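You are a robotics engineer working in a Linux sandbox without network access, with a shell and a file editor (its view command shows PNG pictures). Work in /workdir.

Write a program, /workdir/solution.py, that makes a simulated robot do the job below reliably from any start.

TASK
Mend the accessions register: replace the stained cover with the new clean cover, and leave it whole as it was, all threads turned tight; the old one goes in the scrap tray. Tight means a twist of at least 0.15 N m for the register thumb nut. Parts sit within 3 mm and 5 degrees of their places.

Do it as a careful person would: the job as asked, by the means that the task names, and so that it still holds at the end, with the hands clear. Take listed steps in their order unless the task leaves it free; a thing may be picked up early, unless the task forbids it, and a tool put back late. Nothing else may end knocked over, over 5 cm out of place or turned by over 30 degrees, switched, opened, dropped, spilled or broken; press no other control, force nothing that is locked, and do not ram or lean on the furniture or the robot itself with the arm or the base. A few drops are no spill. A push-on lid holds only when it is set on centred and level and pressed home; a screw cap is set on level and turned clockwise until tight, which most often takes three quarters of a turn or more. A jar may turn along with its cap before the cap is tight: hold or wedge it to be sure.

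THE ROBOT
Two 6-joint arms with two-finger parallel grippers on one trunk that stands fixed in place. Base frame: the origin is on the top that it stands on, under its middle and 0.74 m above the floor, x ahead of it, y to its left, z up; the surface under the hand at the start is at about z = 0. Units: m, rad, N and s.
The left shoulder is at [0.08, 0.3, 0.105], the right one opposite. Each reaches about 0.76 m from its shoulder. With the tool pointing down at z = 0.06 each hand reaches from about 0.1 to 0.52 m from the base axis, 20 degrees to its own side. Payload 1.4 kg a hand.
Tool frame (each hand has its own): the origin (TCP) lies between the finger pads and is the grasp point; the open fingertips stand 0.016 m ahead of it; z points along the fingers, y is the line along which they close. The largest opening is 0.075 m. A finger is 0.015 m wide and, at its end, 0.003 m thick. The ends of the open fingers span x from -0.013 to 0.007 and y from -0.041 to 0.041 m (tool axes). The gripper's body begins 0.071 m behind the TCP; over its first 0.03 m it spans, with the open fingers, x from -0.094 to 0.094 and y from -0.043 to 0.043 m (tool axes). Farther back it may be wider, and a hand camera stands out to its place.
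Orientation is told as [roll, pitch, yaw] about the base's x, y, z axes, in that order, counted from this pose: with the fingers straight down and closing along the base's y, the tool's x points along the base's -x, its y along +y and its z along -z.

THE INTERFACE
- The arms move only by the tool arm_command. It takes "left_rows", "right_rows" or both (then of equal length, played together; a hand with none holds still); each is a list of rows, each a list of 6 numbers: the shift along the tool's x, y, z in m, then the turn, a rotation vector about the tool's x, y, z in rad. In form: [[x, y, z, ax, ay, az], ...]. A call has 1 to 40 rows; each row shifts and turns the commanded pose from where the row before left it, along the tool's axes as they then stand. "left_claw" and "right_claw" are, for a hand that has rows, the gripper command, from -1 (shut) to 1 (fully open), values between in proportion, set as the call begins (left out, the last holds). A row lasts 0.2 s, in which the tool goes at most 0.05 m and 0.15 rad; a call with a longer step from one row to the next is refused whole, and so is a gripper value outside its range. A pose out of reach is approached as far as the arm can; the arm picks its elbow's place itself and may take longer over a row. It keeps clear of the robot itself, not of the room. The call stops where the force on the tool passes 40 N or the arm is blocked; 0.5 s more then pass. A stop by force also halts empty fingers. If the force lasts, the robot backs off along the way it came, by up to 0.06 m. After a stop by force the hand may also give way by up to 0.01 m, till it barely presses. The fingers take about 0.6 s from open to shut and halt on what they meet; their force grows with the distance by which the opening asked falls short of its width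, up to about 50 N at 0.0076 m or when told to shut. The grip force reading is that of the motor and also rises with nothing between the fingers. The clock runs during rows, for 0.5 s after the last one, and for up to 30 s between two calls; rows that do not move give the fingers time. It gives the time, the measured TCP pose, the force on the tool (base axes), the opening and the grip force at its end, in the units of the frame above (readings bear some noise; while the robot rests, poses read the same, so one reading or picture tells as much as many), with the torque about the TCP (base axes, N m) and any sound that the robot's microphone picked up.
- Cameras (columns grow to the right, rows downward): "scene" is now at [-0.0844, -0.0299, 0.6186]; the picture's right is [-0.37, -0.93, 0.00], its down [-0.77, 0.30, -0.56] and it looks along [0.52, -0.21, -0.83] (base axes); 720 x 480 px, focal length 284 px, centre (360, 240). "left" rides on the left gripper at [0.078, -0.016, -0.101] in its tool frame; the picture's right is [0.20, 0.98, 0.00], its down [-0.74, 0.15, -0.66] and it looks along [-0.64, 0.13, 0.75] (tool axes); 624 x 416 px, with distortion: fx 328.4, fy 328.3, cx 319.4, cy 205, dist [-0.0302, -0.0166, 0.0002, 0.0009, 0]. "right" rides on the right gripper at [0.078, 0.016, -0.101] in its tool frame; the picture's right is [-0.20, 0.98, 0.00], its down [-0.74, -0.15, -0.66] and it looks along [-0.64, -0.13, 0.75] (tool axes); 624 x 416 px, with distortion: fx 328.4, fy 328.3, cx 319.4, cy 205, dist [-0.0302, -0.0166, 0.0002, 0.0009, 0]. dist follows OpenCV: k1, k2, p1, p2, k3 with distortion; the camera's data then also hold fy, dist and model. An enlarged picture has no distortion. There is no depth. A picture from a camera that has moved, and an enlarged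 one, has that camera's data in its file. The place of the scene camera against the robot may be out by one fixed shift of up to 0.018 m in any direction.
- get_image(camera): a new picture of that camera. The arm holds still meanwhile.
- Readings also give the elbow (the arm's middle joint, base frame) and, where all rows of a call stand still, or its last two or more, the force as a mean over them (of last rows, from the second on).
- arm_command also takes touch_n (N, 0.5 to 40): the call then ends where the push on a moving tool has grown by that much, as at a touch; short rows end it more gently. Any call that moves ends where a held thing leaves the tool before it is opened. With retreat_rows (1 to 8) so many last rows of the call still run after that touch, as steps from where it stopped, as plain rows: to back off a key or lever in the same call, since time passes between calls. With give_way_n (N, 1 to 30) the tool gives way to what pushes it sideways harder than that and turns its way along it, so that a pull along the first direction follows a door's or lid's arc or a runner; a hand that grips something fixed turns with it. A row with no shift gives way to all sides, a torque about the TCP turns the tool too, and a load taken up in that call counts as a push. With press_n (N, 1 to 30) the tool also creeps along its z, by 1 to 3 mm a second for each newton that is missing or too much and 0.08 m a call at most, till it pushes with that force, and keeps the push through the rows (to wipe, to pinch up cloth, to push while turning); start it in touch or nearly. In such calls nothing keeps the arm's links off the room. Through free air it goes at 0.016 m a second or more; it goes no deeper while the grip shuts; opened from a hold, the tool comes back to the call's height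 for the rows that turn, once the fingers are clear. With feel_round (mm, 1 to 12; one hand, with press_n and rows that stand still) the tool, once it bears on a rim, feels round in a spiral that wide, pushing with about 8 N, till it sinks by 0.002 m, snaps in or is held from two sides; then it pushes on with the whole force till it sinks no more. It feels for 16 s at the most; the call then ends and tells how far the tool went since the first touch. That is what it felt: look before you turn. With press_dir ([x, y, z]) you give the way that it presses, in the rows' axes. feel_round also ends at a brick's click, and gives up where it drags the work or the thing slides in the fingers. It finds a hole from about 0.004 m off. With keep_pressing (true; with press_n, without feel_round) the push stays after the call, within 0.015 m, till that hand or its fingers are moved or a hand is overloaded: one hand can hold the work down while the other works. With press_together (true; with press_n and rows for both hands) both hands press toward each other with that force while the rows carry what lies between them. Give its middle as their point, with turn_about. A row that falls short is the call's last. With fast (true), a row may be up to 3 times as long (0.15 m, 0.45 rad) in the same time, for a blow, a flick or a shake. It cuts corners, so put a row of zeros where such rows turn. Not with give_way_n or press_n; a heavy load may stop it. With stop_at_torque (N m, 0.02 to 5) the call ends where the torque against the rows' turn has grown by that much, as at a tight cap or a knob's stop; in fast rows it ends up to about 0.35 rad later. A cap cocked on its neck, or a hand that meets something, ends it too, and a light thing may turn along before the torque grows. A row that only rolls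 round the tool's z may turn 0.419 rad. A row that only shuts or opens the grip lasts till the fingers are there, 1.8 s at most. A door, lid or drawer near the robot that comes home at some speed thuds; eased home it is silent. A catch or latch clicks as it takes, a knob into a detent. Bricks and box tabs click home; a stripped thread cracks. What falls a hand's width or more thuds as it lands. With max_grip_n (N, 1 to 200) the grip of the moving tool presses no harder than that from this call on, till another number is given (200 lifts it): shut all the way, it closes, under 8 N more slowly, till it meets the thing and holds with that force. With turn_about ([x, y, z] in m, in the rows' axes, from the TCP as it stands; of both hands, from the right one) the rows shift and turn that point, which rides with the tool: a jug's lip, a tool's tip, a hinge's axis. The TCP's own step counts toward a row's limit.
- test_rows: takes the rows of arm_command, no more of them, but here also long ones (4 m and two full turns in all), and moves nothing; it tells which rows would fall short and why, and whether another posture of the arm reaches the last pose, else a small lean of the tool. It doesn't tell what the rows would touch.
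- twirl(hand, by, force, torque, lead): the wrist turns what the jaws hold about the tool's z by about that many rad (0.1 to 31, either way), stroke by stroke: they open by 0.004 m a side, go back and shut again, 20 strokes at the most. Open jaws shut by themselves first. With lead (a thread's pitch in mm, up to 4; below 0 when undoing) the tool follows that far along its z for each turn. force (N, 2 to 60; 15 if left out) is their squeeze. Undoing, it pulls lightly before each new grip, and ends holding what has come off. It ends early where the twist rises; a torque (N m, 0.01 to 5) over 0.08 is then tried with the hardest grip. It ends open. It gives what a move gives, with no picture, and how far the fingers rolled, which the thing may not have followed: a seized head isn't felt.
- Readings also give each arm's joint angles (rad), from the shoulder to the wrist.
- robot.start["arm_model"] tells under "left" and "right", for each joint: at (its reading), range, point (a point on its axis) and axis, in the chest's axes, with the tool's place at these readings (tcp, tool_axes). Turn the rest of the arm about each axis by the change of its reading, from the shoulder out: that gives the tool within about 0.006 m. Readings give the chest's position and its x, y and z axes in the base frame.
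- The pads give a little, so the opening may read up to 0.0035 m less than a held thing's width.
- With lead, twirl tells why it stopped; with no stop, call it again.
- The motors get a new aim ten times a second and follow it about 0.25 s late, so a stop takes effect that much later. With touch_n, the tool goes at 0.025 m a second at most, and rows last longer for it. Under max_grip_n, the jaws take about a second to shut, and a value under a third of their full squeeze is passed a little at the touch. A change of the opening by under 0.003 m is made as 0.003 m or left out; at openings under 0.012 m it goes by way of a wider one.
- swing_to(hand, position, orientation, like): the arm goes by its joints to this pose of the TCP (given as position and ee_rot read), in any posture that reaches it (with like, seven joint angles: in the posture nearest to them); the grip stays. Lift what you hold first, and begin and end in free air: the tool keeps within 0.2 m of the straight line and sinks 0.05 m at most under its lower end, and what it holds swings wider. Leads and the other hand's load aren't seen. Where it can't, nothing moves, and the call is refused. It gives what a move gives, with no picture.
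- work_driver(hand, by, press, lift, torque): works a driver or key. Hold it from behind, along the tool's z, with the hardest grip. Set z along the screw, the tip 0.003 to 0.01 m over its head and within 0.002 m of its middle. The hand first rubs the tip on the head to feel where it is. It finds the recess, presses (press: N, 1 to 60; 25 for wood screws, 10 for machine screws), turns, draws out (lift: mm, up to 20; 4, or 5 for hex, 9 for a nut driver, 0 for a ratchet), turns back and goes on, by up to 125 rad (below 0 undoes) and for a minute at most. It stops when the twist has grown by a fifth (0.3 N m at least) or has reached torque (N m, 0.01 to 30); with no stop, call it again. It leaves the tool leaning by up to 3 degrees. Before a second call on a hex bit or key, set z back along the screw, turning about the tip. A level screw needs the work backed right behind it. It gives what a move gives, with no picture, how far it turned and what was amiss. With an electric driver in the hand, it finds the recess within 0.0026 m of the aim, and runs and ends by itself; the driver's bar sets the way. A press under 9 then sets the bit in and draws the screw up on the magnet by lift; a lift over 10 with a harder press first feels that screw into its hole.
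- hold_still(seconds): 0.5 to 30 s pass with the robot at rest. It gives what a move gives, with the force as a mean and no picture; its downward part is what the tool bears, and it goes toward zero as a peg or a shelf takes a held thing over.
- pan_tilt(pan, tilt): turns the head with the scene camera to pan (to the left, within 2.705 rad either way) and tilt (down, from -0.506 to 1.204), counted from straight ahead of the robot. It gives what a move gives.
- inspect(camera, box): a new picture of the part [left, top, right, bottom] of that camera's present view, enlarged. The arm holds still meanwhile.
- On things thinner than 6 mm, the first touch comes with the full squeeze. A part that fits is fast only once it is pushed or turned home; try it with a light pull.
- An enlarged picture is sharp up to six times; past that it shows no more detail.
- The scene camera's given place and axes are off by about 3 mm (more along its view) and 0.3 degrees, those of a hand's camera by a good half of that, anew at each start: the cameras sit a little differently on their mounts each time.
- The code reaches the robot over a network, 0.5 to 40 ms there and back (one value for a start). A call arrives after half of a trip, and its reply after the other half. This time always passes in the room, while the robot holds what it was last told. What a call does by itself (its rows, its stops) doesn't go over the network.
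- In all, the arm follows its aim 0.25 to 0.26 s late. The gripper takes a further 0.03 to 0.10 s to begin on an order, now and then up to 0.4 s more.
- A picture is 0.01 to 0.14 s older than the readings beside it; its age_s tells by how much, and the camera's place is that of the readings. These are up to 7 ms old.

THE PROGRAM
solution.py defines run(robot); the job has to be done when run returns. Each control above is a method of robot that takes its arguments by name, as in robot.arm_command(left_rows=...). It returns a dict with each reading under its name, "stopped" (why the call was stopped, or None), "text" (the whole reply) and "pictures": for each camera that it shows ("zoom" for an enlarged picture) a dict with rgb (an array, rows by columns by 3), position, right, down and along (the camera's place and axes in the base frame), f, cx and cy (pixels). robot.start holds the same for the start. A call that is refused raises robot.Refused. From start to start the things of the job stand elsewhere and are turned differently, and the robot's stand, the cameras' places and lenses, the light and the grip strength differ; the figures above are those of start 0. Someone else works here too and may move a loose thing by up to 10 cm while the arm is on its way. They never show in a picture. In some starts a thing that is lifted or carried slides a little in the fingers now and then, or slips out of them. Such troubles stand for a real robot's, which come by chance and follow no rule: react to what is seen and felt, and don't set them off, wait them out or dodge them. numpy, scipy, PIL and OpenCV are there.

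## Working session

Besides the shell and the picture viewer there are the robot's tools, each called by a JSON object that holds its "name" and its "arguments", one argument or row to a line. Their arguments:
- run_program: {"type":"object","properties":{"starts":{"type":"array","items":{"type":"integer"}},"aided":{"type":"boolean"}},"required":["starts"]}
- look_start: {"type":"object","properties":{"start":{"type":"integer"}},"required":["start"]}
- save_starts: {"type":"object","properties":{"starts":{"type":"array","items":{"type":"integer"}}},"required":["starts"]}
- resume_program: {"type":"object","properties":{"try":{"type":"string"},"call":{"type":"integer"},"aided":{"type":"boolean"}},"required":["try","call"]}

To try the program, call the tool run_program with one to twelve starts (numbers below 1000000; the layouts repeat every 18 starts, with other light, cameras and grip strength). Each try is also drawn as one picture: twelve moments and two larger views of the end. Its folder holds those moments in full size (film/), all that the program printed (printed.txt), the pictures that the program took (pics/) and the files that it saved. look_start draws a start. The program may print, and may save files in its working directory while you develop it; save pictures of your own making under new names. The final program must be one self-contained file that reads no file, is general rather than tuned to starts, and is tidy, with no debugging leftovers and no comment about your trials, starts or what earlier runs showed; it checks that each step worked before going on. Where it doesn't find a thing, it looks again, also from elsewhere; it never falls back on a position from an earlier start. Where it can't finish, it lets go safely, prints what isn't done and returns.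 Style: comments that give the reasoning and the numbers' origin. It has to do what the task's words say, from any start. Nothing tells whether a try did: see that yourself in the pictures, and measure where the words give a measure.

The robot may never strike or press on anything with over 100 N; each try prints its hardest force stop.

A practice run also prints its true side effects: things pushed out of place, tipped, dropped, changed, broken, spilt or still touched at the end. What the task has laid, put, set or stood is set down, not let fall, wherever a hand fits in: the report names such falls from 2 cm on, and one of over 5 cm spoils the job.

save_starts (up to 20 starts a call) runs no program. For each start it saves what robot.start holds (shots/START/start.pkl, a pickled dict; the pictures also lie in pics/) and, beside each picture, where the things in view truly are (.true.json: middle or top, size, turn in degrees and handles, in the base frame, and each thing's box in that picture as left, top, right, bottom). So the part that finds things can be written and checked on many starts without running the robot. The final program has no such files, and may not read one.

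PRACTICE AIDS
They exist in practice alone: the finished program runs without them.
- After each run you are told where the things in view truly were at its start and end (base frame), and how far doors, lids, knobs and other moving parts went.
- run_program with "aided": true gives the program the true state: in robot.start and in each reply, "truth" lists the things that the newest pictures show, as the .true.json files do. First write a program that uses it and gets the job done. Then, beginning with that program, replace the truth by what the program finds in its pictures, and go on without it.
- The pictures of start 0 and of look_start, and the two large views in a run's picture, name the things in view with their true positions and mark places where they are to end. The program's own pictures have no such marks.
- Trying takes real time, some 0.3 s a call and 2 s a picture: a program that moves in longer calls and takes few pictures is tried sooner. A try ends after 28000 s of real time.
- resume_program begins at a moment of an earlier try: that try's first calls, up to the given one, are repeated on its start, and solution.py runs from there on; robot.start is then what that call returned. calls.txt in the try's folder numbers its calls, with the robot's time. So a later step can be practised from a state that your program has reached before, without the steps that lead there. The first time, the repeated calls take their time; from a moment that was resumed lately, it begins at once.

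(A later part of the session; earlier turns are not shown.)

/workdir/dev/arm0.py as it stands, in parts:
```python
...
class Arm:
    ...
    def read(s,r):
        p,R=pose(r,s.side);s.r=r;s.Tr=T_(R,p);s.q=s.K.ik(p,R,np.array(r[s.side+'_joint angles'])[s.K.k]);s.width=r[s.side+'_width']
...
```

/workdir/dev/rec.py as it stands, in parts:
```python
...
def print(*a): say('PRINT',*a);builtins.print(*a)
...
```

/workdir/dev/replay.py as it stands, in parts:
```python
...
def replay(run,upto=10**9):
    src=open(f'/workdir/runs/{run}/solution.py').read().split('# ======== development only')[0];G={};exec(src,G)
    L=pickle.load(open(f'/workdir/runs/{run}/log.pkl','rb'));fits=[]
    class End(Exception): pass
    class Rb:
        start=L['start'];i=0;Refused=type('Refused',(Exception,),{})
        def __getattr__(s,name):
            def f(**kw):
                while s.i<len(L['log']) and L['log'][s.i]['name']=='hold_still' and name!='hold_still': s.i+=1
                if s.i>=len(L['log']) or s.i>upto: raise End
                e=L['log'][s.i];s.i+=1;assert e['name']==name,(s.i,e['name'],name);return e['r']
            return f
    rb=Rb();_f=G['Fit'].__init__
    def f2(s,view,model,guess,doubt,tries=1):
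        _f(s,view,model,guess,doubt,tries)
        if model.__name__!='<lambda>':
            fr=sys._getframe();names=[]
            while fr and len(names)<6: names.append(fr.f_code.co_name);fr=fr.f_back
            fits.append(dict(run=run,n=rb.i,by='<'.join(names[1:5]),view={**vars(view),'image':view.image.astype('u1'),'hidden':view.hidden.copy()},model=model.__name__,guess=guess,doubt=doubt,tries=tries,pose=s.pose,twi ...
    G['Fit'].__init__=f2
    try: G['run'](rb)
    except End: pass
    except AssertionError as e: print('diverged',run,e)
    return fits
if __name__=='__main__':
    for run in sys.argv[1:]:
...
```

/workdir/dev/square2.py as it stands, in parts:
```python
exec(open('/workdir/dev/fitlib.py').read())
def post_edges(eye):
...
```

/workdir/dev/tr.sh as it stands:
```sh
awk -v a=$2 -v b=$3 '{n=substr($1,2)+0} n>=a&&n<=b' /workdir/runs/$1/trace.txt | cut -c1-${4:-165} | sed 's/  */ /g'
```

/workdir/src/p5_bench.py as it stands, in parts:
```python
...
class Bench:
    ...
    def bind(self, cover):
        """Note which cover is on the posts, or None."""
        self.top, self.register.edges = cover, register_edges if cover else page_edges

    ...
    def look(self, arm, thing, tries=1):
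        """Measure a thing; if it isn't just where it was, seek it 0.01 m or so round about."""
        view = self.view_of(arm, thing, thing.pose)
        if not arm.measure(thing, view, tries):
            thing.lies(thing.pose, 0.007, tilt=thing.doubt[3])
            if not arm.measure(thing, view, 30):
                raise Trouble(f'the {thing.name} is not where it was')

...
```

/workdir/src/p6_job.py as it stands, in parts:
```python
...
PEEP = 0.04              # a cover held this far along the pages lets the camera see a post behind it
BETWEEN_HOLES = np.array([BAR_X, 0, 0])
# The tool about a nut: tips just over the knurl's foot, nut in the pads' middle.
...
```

```bash
cd /workdir && cat > tmp/a.py <<'E'
import sys;sys.path.insert(0,'/workdir/dev')
import replay,numpy as np,re
np.set_printoptions(precision=2,suppress=True)
src=open('/workdir/dev/replay.py').read().split('if __name__')[0].replace("    try: G['run'](rb)","    hook(G,rb)\n    try: G['run'](rb)")
def hook(G,rb):
    J=G['Job'];sd=J.slide_down;lg=J.let_go;S={};cl=J.check_load
    def rel(s,arm):
        T=np.linalg.inv(S['reg'])@arm.load_pose;return np.r_[G['place'](T,G['BETWEEN_HOLES'])*1e3-[-91,0,0],np.degrees(G['heading'](T)),np.degrees(G['tilt_of'](T))]
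    def sd2(s,arm):
        S['reg']=s.register.pose;print('  after dip',rel(s,arm));r=sd(s,arm);print('  after slide',rel(s,arm));return r
    def lg2(s,arm,o):
        if 'reg' in S and arm.load is s.new:
            print('  at release',rel(s,arm));lg(s,arm,o);s.bind(s.new);s.look(arm,s.register,tries=20);T=np.linalg.inv(S['reg'])@s.register.pose;print('  cover after',G['place'](T,G['BETWEEN_HOLES'])*1e3-[-91,0,0],np.degrees(G['heading'](T)).round(2));raise SystemExit
        lg(s,arm,o)
    J.slide_down=sd2;J.let_go=lg2
exec(src)
for s in (24,118,108,109,111,112):
    print(s)
    try: replay(f'035_start{s}')
    except SystemExit: pass
E
python tmp/a.py | grep -v Trouble; bash dev/tr.sh 035_start111 200 215
```

```text
24
  after dip [-0.73 -1.21 18.11  0.11  2.  ]
  after slide [-1.17 -3.54  3.   -0.16  0.35]
  at release [-0.96 -2.19  1.6  -0.32  0.61]
  cover after [-0.26 -3.89  0.  ] -0.06
118
  after dip [ 0.15  1.61 18.57  0.16  2.62]
  after slide [-1.41 -0.36  3.42  0.45  0.11]
  at release [-0.08 -0.26  0.22  0.48  0.37]
  cover after [-1.26  0.48  0.  ] 0.45
108
  after dip [-0.22 -0.64 17.75 -0.38  1.95]
  after slide [-1.04  0.36  0.44  0.41  0.04]
  at release [ 0.23 -0.9   0.12  0.44  0.55]
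  cover after [ 0.8  -0.63  0.  ] 0.32
109
  after dip [-0.17  0.26 18.52 -0.14  1.54]
  after slide [ 1.79 -1.61  1.27 -1.17  0.1 ]
  at release [ 2.4  -1.58  1.1  -1.24  0.39]
  cover after [ 1.95 -1.64  0.  ] -0.96
111
  after dip [ 0.    0.28 18.27 -0.52  2.33]
  after slide [-0.56 -0.48  1.01 -1.06  0.25]
  at release [ 0.79 -0.91  0.26 -1.17  0.6 ]
  cover after [-0.28 -0.04  0.  ] -1.12
112
  after dip [-1.31 -2.02 15.61 -0.29  3.43]
  after slide [-1.75 -0.31  1.43  0.57  0.18]
  at release [-0.91  0.41  0.66  0.62  0.74]
  cover after [ 0.29 -0.35  0.  ] 0.13
[200 433] mv l 4 tcp [332.8 86. 72.9] miss [-0.4 -1.1 -1.3] [ 3 4 -1 -1 0 6] w 27.300 F [ 4.4 -3.6 -0.1] Mz 0.030
[202 436] aim 2 [-3.3 5.4 -3. ] -> [-0.2 1.3 0.9]
[203 438] mv l 6 T tcp [333.1 87.1 67.4] miss [-0. 0.2 1.4] [ 0 -8 5 -4 0 -1] w 27.300 F [-1. 0.6 2.7] Mz 0.030
[204 444] mv l 24 T tcp [333.8 88.2 62.2] miss [1.3 0.9 2.6] [ 1 1 -13 11 10 -7] w 27.300 F [-3.1 2.2 -1. ] Mz -0.090
[205 444] fit cover_edges OK 144 0.840 [ 0. -0. -0.1] [0. 0.1 0. ]
[205 444] > slide_down left
[206 450] mv l 24 T tcp [333.9 90.3 56.7] miss [0.8 1.5 0.5] [-5 -4 3 -3 0 -4] w 27.300 F [ 3.8 -3. -1.1] Mz -0.030
[207 456] mv l 24 T tcp [333.1 90. 51. ] miss [-0.8 -0.3 0.3] [ 1 0 0 2 -4 -5] w 27.300 F [-0.8 -0.5 1. ] Mz -0.050
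[208 462] mv l 24 T tcp [332.2 89.2 45. ] miss [-0.8 -0.7 -0. ] [ 1 -1 2 -2 -4 -3] w 27.300 F [ 0.3 -0.5 0.9] Mz -0.050
[208 462] > put_down left 0.052
[209 463] mv l 1 T tcp [332.6 88.1 48.9] miss [ 0.4 -1. 0.9] [ 0 -1 -2 -1 -4 -1] w 27.300 F [ 0.3 0.4 -4.4] Mz -0.020
[210 465] mv l 3 T tcp [332.7 88.1 44.1] miss [ 0.5 -1. 3.1] [ 0 -5 -5 4 -3 -1] w 27.300 F [ 2.5 -1.2 4.3] Mz -0.060
[211 465] fit cover_edges OK 124 0.740 [ 0.1 -0.4 -0.7] [-0.2 -0.1 -0. ]
[213 469] mv l 4 tcp [334.1 88. 88.6] miss [ 1.1 -0.8 2.3] [ 1 -10 3 -8 1 -1] w 52.300 F [ 0.3 0.3 -2.7] Mz -0.020
[214 469] fit register_edges OK 165 0.750 [-0.9 0.9 -0.2] [-0. -0.1 -0. ]
[215 470] CHECKPOINT fit_new_cover call 215
[215 470] ===== put_nuts_on
[215 470] > hold
[215 470] > release
```

```bash
cd /workdir && wc -l src/*.py && cat src/p1*.py && cat src/p4_arm.py
```

```text
  125 src/p1_head.py
  227 src/p2_fit.py
  163 src/p3_scene.py
  383 src/p4_arm.py
  370 src/p5_bench.py
  646 src/p6_job.py
 1914 total
"""Mend the accessions register: swap its stained cover for the clean one.

One hand holds the register down while the other unscrews the two thumb nuts and parks them
on the table. The stained cover is lifted off its posts and laid in the scrap tray, the clean
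one is lowered onto the posts, and the nuts are screwed on again and turned tight.

The motors' readings are degrees off the truth, so each arm calibrates itself from its own
pictures of the covers, which are flat, level and of known size. The scene camera finds
things roughly; a hand's camera measures them again just before the hand takes hold.
"""
import itertools

import cv2
import numpy as np
from numpy.linalg import inv, norm
from scipy.linalg import block_diag
from scipy.ndimage import binary_closing, binary_fill_holes, binary_opening, distance_transform_edt, gaussian_filter1d
from scipy.spatial.distance import cdist
from scipy.spatial.transform import Rotation

# Sizes of the parts, measured in enlarged pictures. A cover's frame has its origin in the
# middle of its underside; x runs from the black binding bar toward the free end.
HALF_LENGTH, HALF_WIDTH, BOARD = 0.105, 0.075, 0.003
BAR_X, BAR_HALF, BAR_TOP = -0.091, 0.014, 0.014
HOLE_Y, HOLE_RADIUS = 0.0423, 0.00365
GOLD_X, GOLD_Y = (-0.06485, 0.09375), 0.0639      # the printed gold frame
PAGE_X, PAGE_Y = (-0.1042, 0.1018), 0.0718        # the pages, in the frame of a cover bound on them
PAGES_TOP, POST_TOP = 0.022, 0.0453               # above the table
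POST_RADIUS, TIP_RADIUS = 0.00283, 0.002
POST_CONE = 0.003                                 # a nut sinks this far before its thread bites
NUT_RADIUS, NUT_HEIGHT, NUT_HUB = 0.0122, 0.013, 0.0028
NUT_FACE, BORE_RADIUS = 0.0117, 0.00325
PITCH, THREAD_TURNS = 0.001, 6.0
TRAY_HALF, TRAY_FLOOR, TRAY_RIM = (0.125, 0.100), 0.004, 0.024
FINGERTIP = 0.016                                 # ahead of the TCP
FULL_OPENING = 0.075
# A finger's outline as its camera sees it, fitted to many pictures: tool x, distance from the pad's face, tool z.
FINGER_OUTLINE = np.array([(-46.7, 1.7, -33), (-15.8, -0.3, 2), (-3.6, -0.3, 15.4), (7, -0.1, 14.8),
                           (6.9, 2.5, 13), (7.1, 6.9, -12.2), (7.2, 22.7, -50)]) / 1000


class Trouble(Exception):
    """A step did not work out."""


# ---------------------------------------------------------------------------------- geometry

UP = np.array([0.0, 0.0, 1.0])
FINGERS_DOWN = np.diag([-1.0, 1.0, -1.0])


def spin(vector):
    return Rotation.from_rotvec(vector).as_matrix()


def unspin(matrix):
    return Rotation.from_matrix(matrix).as_rotvec()


def pose(position=(0, 0, 0), rotation=np.eye(3)):
    result = np.eye(4)
    result[:3, :3], result[:3, 3] = rotation, position
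    return result


def level(position, yaw):
    return pose(position, spin(yaw * UP))


def pointing_down(position, yaw):
    return pose(position, spin(yaw * UP) @ FINGERS_DOWN)


def raised(frame, height):
    return pose(height * UP) @ frame


def place(frame, points):
    return np.asarray(points, float) @ frame[:3, :3].T + frame[:3, 3]


def heading(frame):
    return np.arctan2(frame[1, 0], frame[0, 0])


def bearing(vector):
    return np.arctan2(vector[1], vector[0])


def tilt_of(frame):
    return np.arccos(min(abs(frame[2, 2]), 1))


def tool_yaw(frame):
    return np.arctan2(-frame[..., 0, 1], frame[..., 1, 1])


def wrap(angle):
    return (angle + np.pi) % (2 * np.pi) - np.pi


def gap(start, end):
    """Shift and turn from one pose to another, in the axes that both are given in."""
    return np.r_[end[:3, 3] - start[:3, 3], unspin(end[:3, :3] @ start[:3, :3].T)]


def nudged(frame, twist):
    return pose(frame[:3, 3] + twist[:3], spin(twist[3:]) @ frame[:3, :3])


def eased(count):
    """Shares of a path for that many rows, gentler at both ends so the soft arm doesn't swing."""
    share = np.arange(1, count + 1) / count
    return share - 0.6 * np.sin(2 * np.pi * share) / (2 * np.pi)


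def box_corners(x_span, y_span, z_span):
    return np.array(list(itertools.product(x_span, y_span, z_span)), float)


def ring(centre, radius, count=16):
    angle = np.arange(count) * 2 * np.pi / count
    return np.asarray(centre) + radius * np.c_[np.cos(angle), np.sin(angle), 0 * angle]


# ------------------------------------------------------------------------------------ the arms

JOINTS = [0, 1, 3, 4, 5, 6]          # the third of the seven angles belongs to no real joint
SHOULDER, WRIST_PITCH, WRIST_YAW, WRIST_ROLL = 1, 3, 4, 5
# How far each joint trails its command while it slides (rad, at a reach of 0.37 m), and how stiffly
# its motor pulls (N m per rad); both measured by stepping the joints and reading angle and force.
FRICTION = np.array([7, 21, 19, 14, 13.5, 12]) * 1e-3
STIFFNESS = np.array([80, 80, 80, 10, 10, 10])
STILL = [0.0] * 6
# A figure for the wrist that takes the fingers up to 4 mm off in every direction, and back through the middle.
JIGGLE = np.sin(np.arange(1, 25)[:, None] * np.pi / 12 * [0, 0, 0, 2, 3, 1]) * [0, 0, 0, 0.02, 0.02, 0.015]
# The left hand in its tool frame, as balls of x, y, z and radius: body, camera and fingers.
HAND_BALLS = np.array([[-0.044, 0, -0.145, 0.045], [-0.044, 0, -0.095, 0.052], [0.02, 0, -0.105, 0.035],
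                       [0.078, -0.018, -0.116, 0.028], [-0.01, 0.032, -0.057, 0.03], [-0.01, -0.032, -0.057, 0.03],
                       [0, 0.025, -0.002, 0.018], [0, -0.025, -0.002, 0.018]])
HAND = slice(-len(HAND_BALLS), None)
FOOT_PLATE = 0.055, 0.1


class Chain:
    """An arm's kinematics as its motors see it. All methods work on whole batches."""

    def __init__(self, model, chest):
        self.home = np.array(model['at'])[JOINTS]
        self.low, self.high = np.array(model['range'])[JOINTS].T
        self.points = np.array(model['point'])[JOINTS] + chest
        self.axes = np.array(model['axis'])[JOINTS]
        self.axes /= norm(self.axes, axis=1)[:, None]
        self.cross = np.cross(np.eye(3), self.axes[:, None])
        axes = Rotation.from_matrix(np.array(model['tool_axes']).T).as_matrix()
        self.tool = pose(np.add(model['tcp'], chest), axes)
        self.base = self.points[0] * [1, 1, 0]

    def forward(self, angles):
        """The tool's poses, and a point on each joint's axis with that axis."""
        turns = np.atleast_2d(angles) - self.home
        rotation, shift = np.tile(np.eye(3), (len(turns), 1, 1)), np.zeros((len(turns), 3))
        points, axes = [], []
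        for turn, point, axis, cross in zip(turns.T[..., None, None], self.points, self.axes, self.cross):
            points.append(rotation @ point + shift)
            axes.append(rotation @ axis)
            rotation = rotation @ (np.eye(3) + np.sin(turn) * cross + (1 - np.cos(turn)) * cross @ cross)
            shift = points[-1] - rotation @ point
        tools = np.tile(np.eye(4), (len(turns), 1, 1))
        tools[:, :3, :3], tools[:, :3, 3] = rotation @ self.tool[:3, :3], rotation @ self.tool[:3, 3] + shift
        return tools, np.stack(points, 1), np.stack(axes, 1)

    def jacobian(self, angles, point):
        """How a point that rides on the tool moves with each joint."""
        _, points, axes = self.forward(angles)
        return np.cross(axes[0], point - points[0]).T

    def inverse(self, goals, seed=None):
        """Newton's method from an elbow-up posture; also tells which goals it has reached."""
        if seed is None:
            reach, home_reach = goals[:, :3, 3] - self.base, self.tool[:3, 3] - self.base
            swing = np.arctan2(reach[:, 1], reach[:, 0]) - np.arctan2(home_reach[1], home_reach[0])
            angles = np.tile(np.r_[self.home[0], 0.3, 1.7, 1.1, self.home[4:]], (len(goals), 1))
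            angles[:, 0] += swing * np.sign(self.axes[0, 2])
            angles[:, 5] += wrap(tool_yaw(goals) - tool_yaw(self.tool) - swing) * np.sign(self.axes[5, 2])
        else:
            angles = np.tile(seed, (len(goals), 1))
        busy = np.arange(len(goals))
        for _ in range(12):
            tools, points, axes = self.forward(angles[busy])
            turn = np.cross(tools[:, :3, :3], goals[busy, :3, :3], axis=1).sum(2) / 2
            miss = np.c_[goals[busy, :3, 3] - tools[:, :3, 3], turn]
            columns = np.concatenate([np.cross(axes, tools[:, None, :3, 3] - points), axes], 2)
            normal = columns @ columns.swapaxes(1, 2) + 1e-8 * np.eye(6)
            step = np.linalg.solve(normal, columns @ miss[..., None])[..., 0]
            size = abs(step).max(1)
            angles[busy] += step * (0.5 / np.maximum(size, 0.5))[:, None]
            busy = busy[size > 1e-4]
            if not len(busy):
                break
        angles[:, 5] = wrap(angles[:, 5])
        return angles, ~np.isin(np.arange(len(goals)), busy)

    def spare(self, angles):
        """How far the nearest joint is from its stop."""
        return np.minimum(angles - self.low, self.high - angles).min(-1)


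class Arm:
    """One arm, commanded in true poses.

    What the readings get wrong is estimated by a Kalman filter. Its state holds the joints'
    zero offsets, their passing play, the shift between this arm and the scene camera, and the
    pose of the thing last looked at.
    """

    OFFSET, PLAY, SHIFT, TARGET = slice(0, 6), slice(6, 12), slice(12, 15), slice(15, 21)
    PLAY_SIZE = 0.003        # rad; the scatter of camera poses at equal readings
    MARGIN = 0.04            # rad kept from a joint's stop, for the lead that friction needs

    def __init__(self, robot, side):
        self.robot, self.side = robot, side
        self.chain = Chain(robot.start['arm_model'][side], np.array(robot.start['chest position']))
        # The sizes of the errors are those of the robot's description.
        self.error = np.zeros(21)
        self.doubt = np.diag(np.repeat([0.015, 0.035, self.PLAY_SIZE, 0.012, 0.002, 0], [3, 3, 6, 2, 1, 6]) ** 2)
        self.other = self.target = None
        self.load = self.held = None      # the thing in the jaws, and its pose in the camera's frame
        self.angles = self.chain.home
        self.take_reading(robot.start)
        self.aim = self.angles.copy()     # the joints' command: rows only shift it, so it must be tracked
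        self.drag = np.ones(6)            # this arm's friction, as a share of the usual
        self.lens = View(robot.start['pictures'][side])
        self.mount = self.find_mount()

    def find_mount(self):
        """The camera's pose in the tool's frame. It is up to 4 mm from where it is said to be; the fingers show how."""
        given, doubt = inv(self.lens.pose) @ self.read_pose, np.diag(np.repeat([0.002, 0.003], 3) ** 2)
        fit = Fit(self.lens, lambda eye: finger_edges(eye, self.width), given, doubt, tries=8)
        return inv(fit.pose if fit.matched > 70 else given)       # half of the outline

    def take_reading(self, reply):
        self.reply = reply
        rotation = Rotation.from_euler('xyz', self.reading('ee_rot')).as_matrix() @ FINGERS_DOWN
        self.read_pose = pose(self.reading('position'), rotation)
        # The pose is told with more digits than the angles.
        angles = self.chain.inverse(self.read_pose[None], self.reading('joint angles')[JOINTS])[0][0]
        moved, self.angles = abs(angles - self.angles), angles
        keep = np.ones_like(self.error)
        keep[self.PLAY] = np.exp(-moved / 0.1 - min(moved.sum() / 0.1, 0.2))
        self.error *= keep
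        self.doubt = self.doubt * np.outer(keep, keep) + np.diag((1 - keep ** 2) * self.PLAY_SIZE ** 2)
        self.doubt[self.OFFSET, self.OFFSET] += np.diag(0.001 ** 2 * moved)    # sag varies with posture

    def reading(self, name):
        return np.array(self.reply[f'{self.side}_{name}'])

    @property
    def width(self):
        return float(self.reading('width'))

    def tool_at(self, angles, error=None):
        error = self.error if error is None else error
        tools = self.chain.forward(angles + error[..., self.OFFSET] + error[..., self.PLAY])[0]
        tools[:, :3, 3] += error[..., self.SHIFT]
        return tools

    @property
    def tool(self):
        return self.tool_at(self.angles)[0]

    @property
    def base(self):
        return self.chain.base + self.error[self.SHIFT]

    def body(self, angles=None):
        """Centres and radii of balls that fill the arm, sized from pictures of it."""
        angles = self.angles if angles is None else angles
        tools, joints, axes = self.chain.forward(angles + self.error[self.OFFSET])
        base, shoulder, elbow, wrist, knuckle, _ = joints.swapaxes(0, 1)
        knee = elbow + 0.2 * np.cross(wrist - elbow, axes[:, 2])        # the forearm is cranked
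        links = [(base * [1, 1, 0.3], base, 2, 0.055), (shoulder, elbow, 7, 0.045), (elbow, knee, 2, 0.055),
                 (knee, wrist, 7, 0.042), (wrist, knuckle, 2, 0.045)]
        hand = HAND_BALLS * [1, 1 if self.side == 'left' else -1, 1, 1]
        centres = [np.linspace(start, end, count, axis=1) for start, end, count, _ in links]
        centres.append(hand[:, :3] @ tools[:, :3, :3].swapaxes(1, 2) + tools[:, None, :3, 3])
        radii = np.repeat([link[3] for link in links], [link[2] for link in links])
        return np.concatenate(centres, 1) + self.error[self.SHIFT], np.r_[radii, hand[:, 3]]

    def own_room(self, angles):
        """How far the hand is from its own base, upper arm and foot plate. Below zero, the robot won't go on."""
        centres, radii = self.body(angles)
        apart = norm(centres[:, HAND, None] - centres[:, None, :9], axis=3) - radii[HAND, None] - radii[:9]
        tips = centres[:, -2:] - self.base
        plate = np.hypot(np.maximum(outside(tips, *FOOT_PLATE), 0), np.maximum(tips[..., 2] - 0.02, 0)) - 0.03
        return np.minimum(apart.min((1, 2)), plate.min(1))

    def solve(self, goals, margin=MARGIN):
        """The readings at which the tool truly has these poses, and which of them can be had."""
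        angles, reached = self.chain.inverse(pose(-self.error[self.SHIFT]) @ np.asarray(goals))
        angles -= self.error[self.OFFSET] + self.error[self.PLAY]
        return angles, reached & (self.chain.spare(angles) > margin)

    def solve_leaning(self, goals, most):
        """As solve, but the tool may lean outward about its TCP: that lengthens the reach."""
        goals = np.array(goals)
        angles, reached = self.solve(goals)
        for lean in np.arange(0.02, most + 1e-6, 0.02):
            short = np.flatnonzero(~reached)
            if not len(short):
                break
            axes = np.cross(goals[short, :3, 3] - self.base, UP)
            leaning = goals[short]
            leaning[:, :3, :3] = spin(lean * axes / norm(axes, axis=1)[:, None]) @ leaning[:, :3, :3]
            angles[short], reached[short] = self.solve(leaning)
        return angles, reached

    # ---- moving

    def send(self, aims, opening=None, wait=0, **options):
        """Command these joint angles row by row, after so many rows of waiting for the jaws."""
        aims = np.clip(aims, self.chain.low + 0.005, self.chain.high - 0.005)
        poses = self.chain.forward(np.vstack([self.aim, aims]))[0]
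        longest = np.array([0.049, 0.147]) * (3 if options.get('fast') else 1)
        rows = [STILL] * wait
        for start, end in zip(poses, poses[1:]):
            twist = gap(start, end)
            count = int(max(norm(twist[:3]) / longest[0], norm(twist[3:]) / longest[1])) + 1
            for part in range(count):
                axes = nudged(start, twist * part / count)[:3, :3]
                rows.append(np.r_[twist[:3] @ axes, twist[3:] @ axes] / count)
        # Two rows at rest let the arm arrive, and give the force as a mean.
        rows = np.array(rows + [STILL] * 2).tolist()
        if opening is not None:
            options[self.side + '_claw'] = 2 * opening / FULL_OPENING - 1
        for first in range(0, len(rows), 40):
            reply = self.robot.arm_command(**{self.side + '_rows': rows[first:first + 40]}, **options)
            # A stop sets both arms' commands to where they are. A row that falls short does so for one.
            halted = [self, self.other] if reply['stopped'] else [self] if 'out of reach' in reply['text'] else []
            if halted:
                reply = self.robot.hold_still(seconds=0.5)
            for arm in (self, self.other):
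                arm.take_reading(reply)
                arm.aim = arm.angles.copy() if arm in halted else arm.aim
            if halted:
                return False
        self.aim = aims[-1]
        return True

    def friction(self, angles):
        """The shoulder's friction grows with its load, and so with the reach."""
        reach = norm((self.tool_at(angles)[0, :3, 3] - self.base)[:2])
        return FRICTION * self.drag * [1, reach / 0.37, 1, 1, 1, 1]

    def follow(self, path, touching=False, **options):
        """Go through these angles, each joint's command running ahead by its friction.

        A joint that is not to move keeps its command, so friction holds it exactly in place.
        """
        friction, lead, aims = self.friction(path[-1]), self.aim - self.angles, []
        for before, after in zip([self.angles, *path], path):
            # Two milliradians of travel swing the lead all the way over.
            share = np.minimum(abs(after - before) / 0.002, 1)
            lead = lead + share * (np.sign(after - before) * friction - lead)
            if not aims and not options.get('fast'):
                aims.append(before + lead)
            aims.append(after + lead)
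        if not self.send(np.array(aims), **options):
            return False
        if not touching and not options.get('fast'):
            # A joint that slid freely to the end trails by just its friction. So its miss tells
            # how wrong the friction and the tracked command are; less surely after a long swing.
            way = np.sign(lead) * (abs(lead) > 0.99 * friction)
            overshoot = way * (self.angles - path[-1]) * (0.8 if len(path) < 10 else 0.3)
            self.drag = np.clip(self.drag - 0.2 * np.clip(overshoot / FRICTION, -0.4, 0.4), 0.6, 1.5)
            self.aim = self.aim + way * (overshoot + self.friction(path[-1]) - friction)
        return True

    def line(self, goal, step=0.03, lean=0.1, **options):
        """Go straight to a pose, about that far in each row."""
        start = self.tool
        twist = gap(start, goal)
        count = int(1.3 * max(norm(twist[:3]) / step, norm(twist[3:]) / 0.11)) + 1
        path, reached = self.solve_leaning([nudged(start, twist * share) for share in eased(count)], lean)
        if not reached[-1] or abs(np.diff(np.vstack([self.angles, path[reached]]), axis=0)).max() > 1:
            raise Trouble(f'the {self.side} hand cannot reach')
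        return self.follow(path[reached], **options)

    def settle(self, goal, within=0.002):
        """Go straight to a pose, and again while the TCP is farther than that from it."""
        for _ in range(3):
            miss = gap(self.tool, goal)
            if norm(miss[:3]) < within and abs(miss[5]) < 0.03:
                return
            self.line(goal, step=0.015, lean=0.3)

    def dip_steps(self, goal, point):
        """The turns of shoulder and wrist that take a point of the load to its place at that pose."""
        here = self.load_pose @ pose(point)
        angles = self.angles + self.error[self.OFFSET]
        slopes = np.vstack([self.chain.jacobian(angles, here[:3, 3] - self.error[self.SHIFT]),
                            self.chain.forward(angles)[2][0, :, 2]])
        steps, joints = np.zeros(6), [SHOULDER, WRIST_PITCH, WRIST_YAW, WRIST_ROLL]
        steps[joints] = np.linalg.solve(slopes[:, joints], gap(here, goal @ pose(point))[[0, 1, 2, 5]])
        return steps

    def take_aim(self, goal, point):
        """Inch the wrist till a dip of the shoulder alone will do. True if it was so already.

        Friction makes the big joints miss by millimetres, but a step of 0.002 rad in the wrist
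        is only 0.4 mm at the fingers.
        """
        for attempt in range(6):
            steps = self.dip_steps(goal, point)
            way = np.sign(steps) * (abs(steps) > [1, 1, 1, 0.002, 0.002, 0.006])
            if not way.any():
                return attempt == 0
            # A joint that already pulls that way follows one to one; another is turned round gently.
            lead = np.maximum(way * (self.aim - self.angles), 0.8 * self.friction(self.angles))
            self.send(np.where(way, self.angles + steps + way * lead, self.aim)[None])
        return False

    def dip(self, goal, point, depth):
        """Turn the shoulder alone till the load just bears on that pose, and jiggle it on by that depth."""
        start, shoulder = self.angles, np.arange(6) == SHOULDER
        touch = start + shoulder * self.dip_steps(raised(goal, -0.0015), point)
        end = start + shoulder * self.dip_steps(raised(goal, -depth), point)
        self.follow(start + eased(6)[:, None] * (touch - start), touching=True)
        self.follow(np.linspace(touch, end, len(JIGGLE)) + JIGGLE, touching=True)

    def jiggle(self, goal):
        """Work the load down to a pose. Under a light push it slips off whatever edge it has caught on."""
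        end, reached = self.solve_leaning([goal], 0.1)
        if not reached[0]:
            raise Trouble(f'the {self.side} hand cannot reach')
        self.follow(np.linspace(self.angles, end[0], len(JIGGLE)) + JIGGLE, touching=True)

    def turn_load(self, angle):
        """Turn the command about the load's own axis, so that whatever push there is stays as it is."""
        load = self.chain.forward(self.aim)[0][0] @ inv(self.grip)
        poses = np.array([load @ level(0 * UP, share * angle) @ self.grip for share in eased(4)])
        self.send(self.chain.inverse(poses, self.aim)[0])

    def jaws(self, opening, force=None):
        options = {} if force is None else {'max_grip_n': force}
        self.send(self.aim[None], opening=opening, **options)

    # ---- looking

    def picture(self, around=None):
        """A picture from the hand's camera, or an enlarged one about a point of the base frame."""
        if around is None:
            view = self.lens = View(self.robot.get_image(camera=self.side)['pictures'][self.side])
        else:
            box = self.lens.box(place(inv(self.camera()), around), 240)
            view = View(self.robot.inspect(camera=self.side, box=box)['pictures']['zoom'])
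        for part in hand_outline(self.width):
            view.hide(place(inv(self.mount), part))
        return view

    def camera(self, error=None):
        return self.tool_at(self.angles, error)[0] @ self.mount

    @property
    def grip(self):
        """The tool's pose in the frame of its load."""
        return inv(self.mount @ self.held)

    @property
    def load_pose(self):
        return self.camera() @ self.held

    def measure(self, thing, view, tries=1):
        """Fit a thing that lies still. That corrects both its pose and the arm's errors."""
        error, doubt = self.error.copy(), self.doubt.copy()
        if self.target is not thing or thing.witness is not self:
            doubt[self.TARGET], doubt[:, self.TARGET] = 0, 0
        doubt[self.TARGET, self.TARGET] += np.diag(thing.doubt ** 2)

        def sighted(state):
            return inv(self.camera(state)) @ nudged(thing.pose, state[self.TARGET])

        guess = sighted(error)
        slope = np.array([gap(guess, sighted(error + 1e-5 * unit)) / 1e-5 for unit in np.eye(len(error))]).T
        spread = slope @ doubt @ slope.T
        fit = Fit(view, thing.edges, guess, spread, tries)
        if not fit.convincing:
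            return False
        gain = doubt @ slope.T @ inv(spread)
        for _ in range(3):            # repeated, because errors of degrees are not quite linear
            error = error + gain @ gap(sighted(error), fit.pose)
        thing.lies(nudged(thing.pose, error[self.TARGET]), 0.0004)
        thing.witness, self.target, error[self.TARGET] = self, thing, 0
        self.error, self.doubt = error, doubt - gain @ (spread - fit.doubt) @ gain.T
        return True


def hand_outline(width):
    """Convex parts of the hand in the tool's frame, a little large, as its camera sees them."""
    parts = [box_corners((-0.094, 0.02), (-0.05, 0.05), (-0.10, -0.071))]
    for side in (-1, 1):
        inner = side * (width / 2 - 0.001)
        tip = box_corners((-0.011, 0.007), (inner, inner + side * 0.006), (FINGERTIP + 0.001,))
        root = box_corners((-0.03, 0.015), (inner, inner + side * 0.032), (-0.07,))
        parts.append(np.vstack([tip, root]))
    return parts
```

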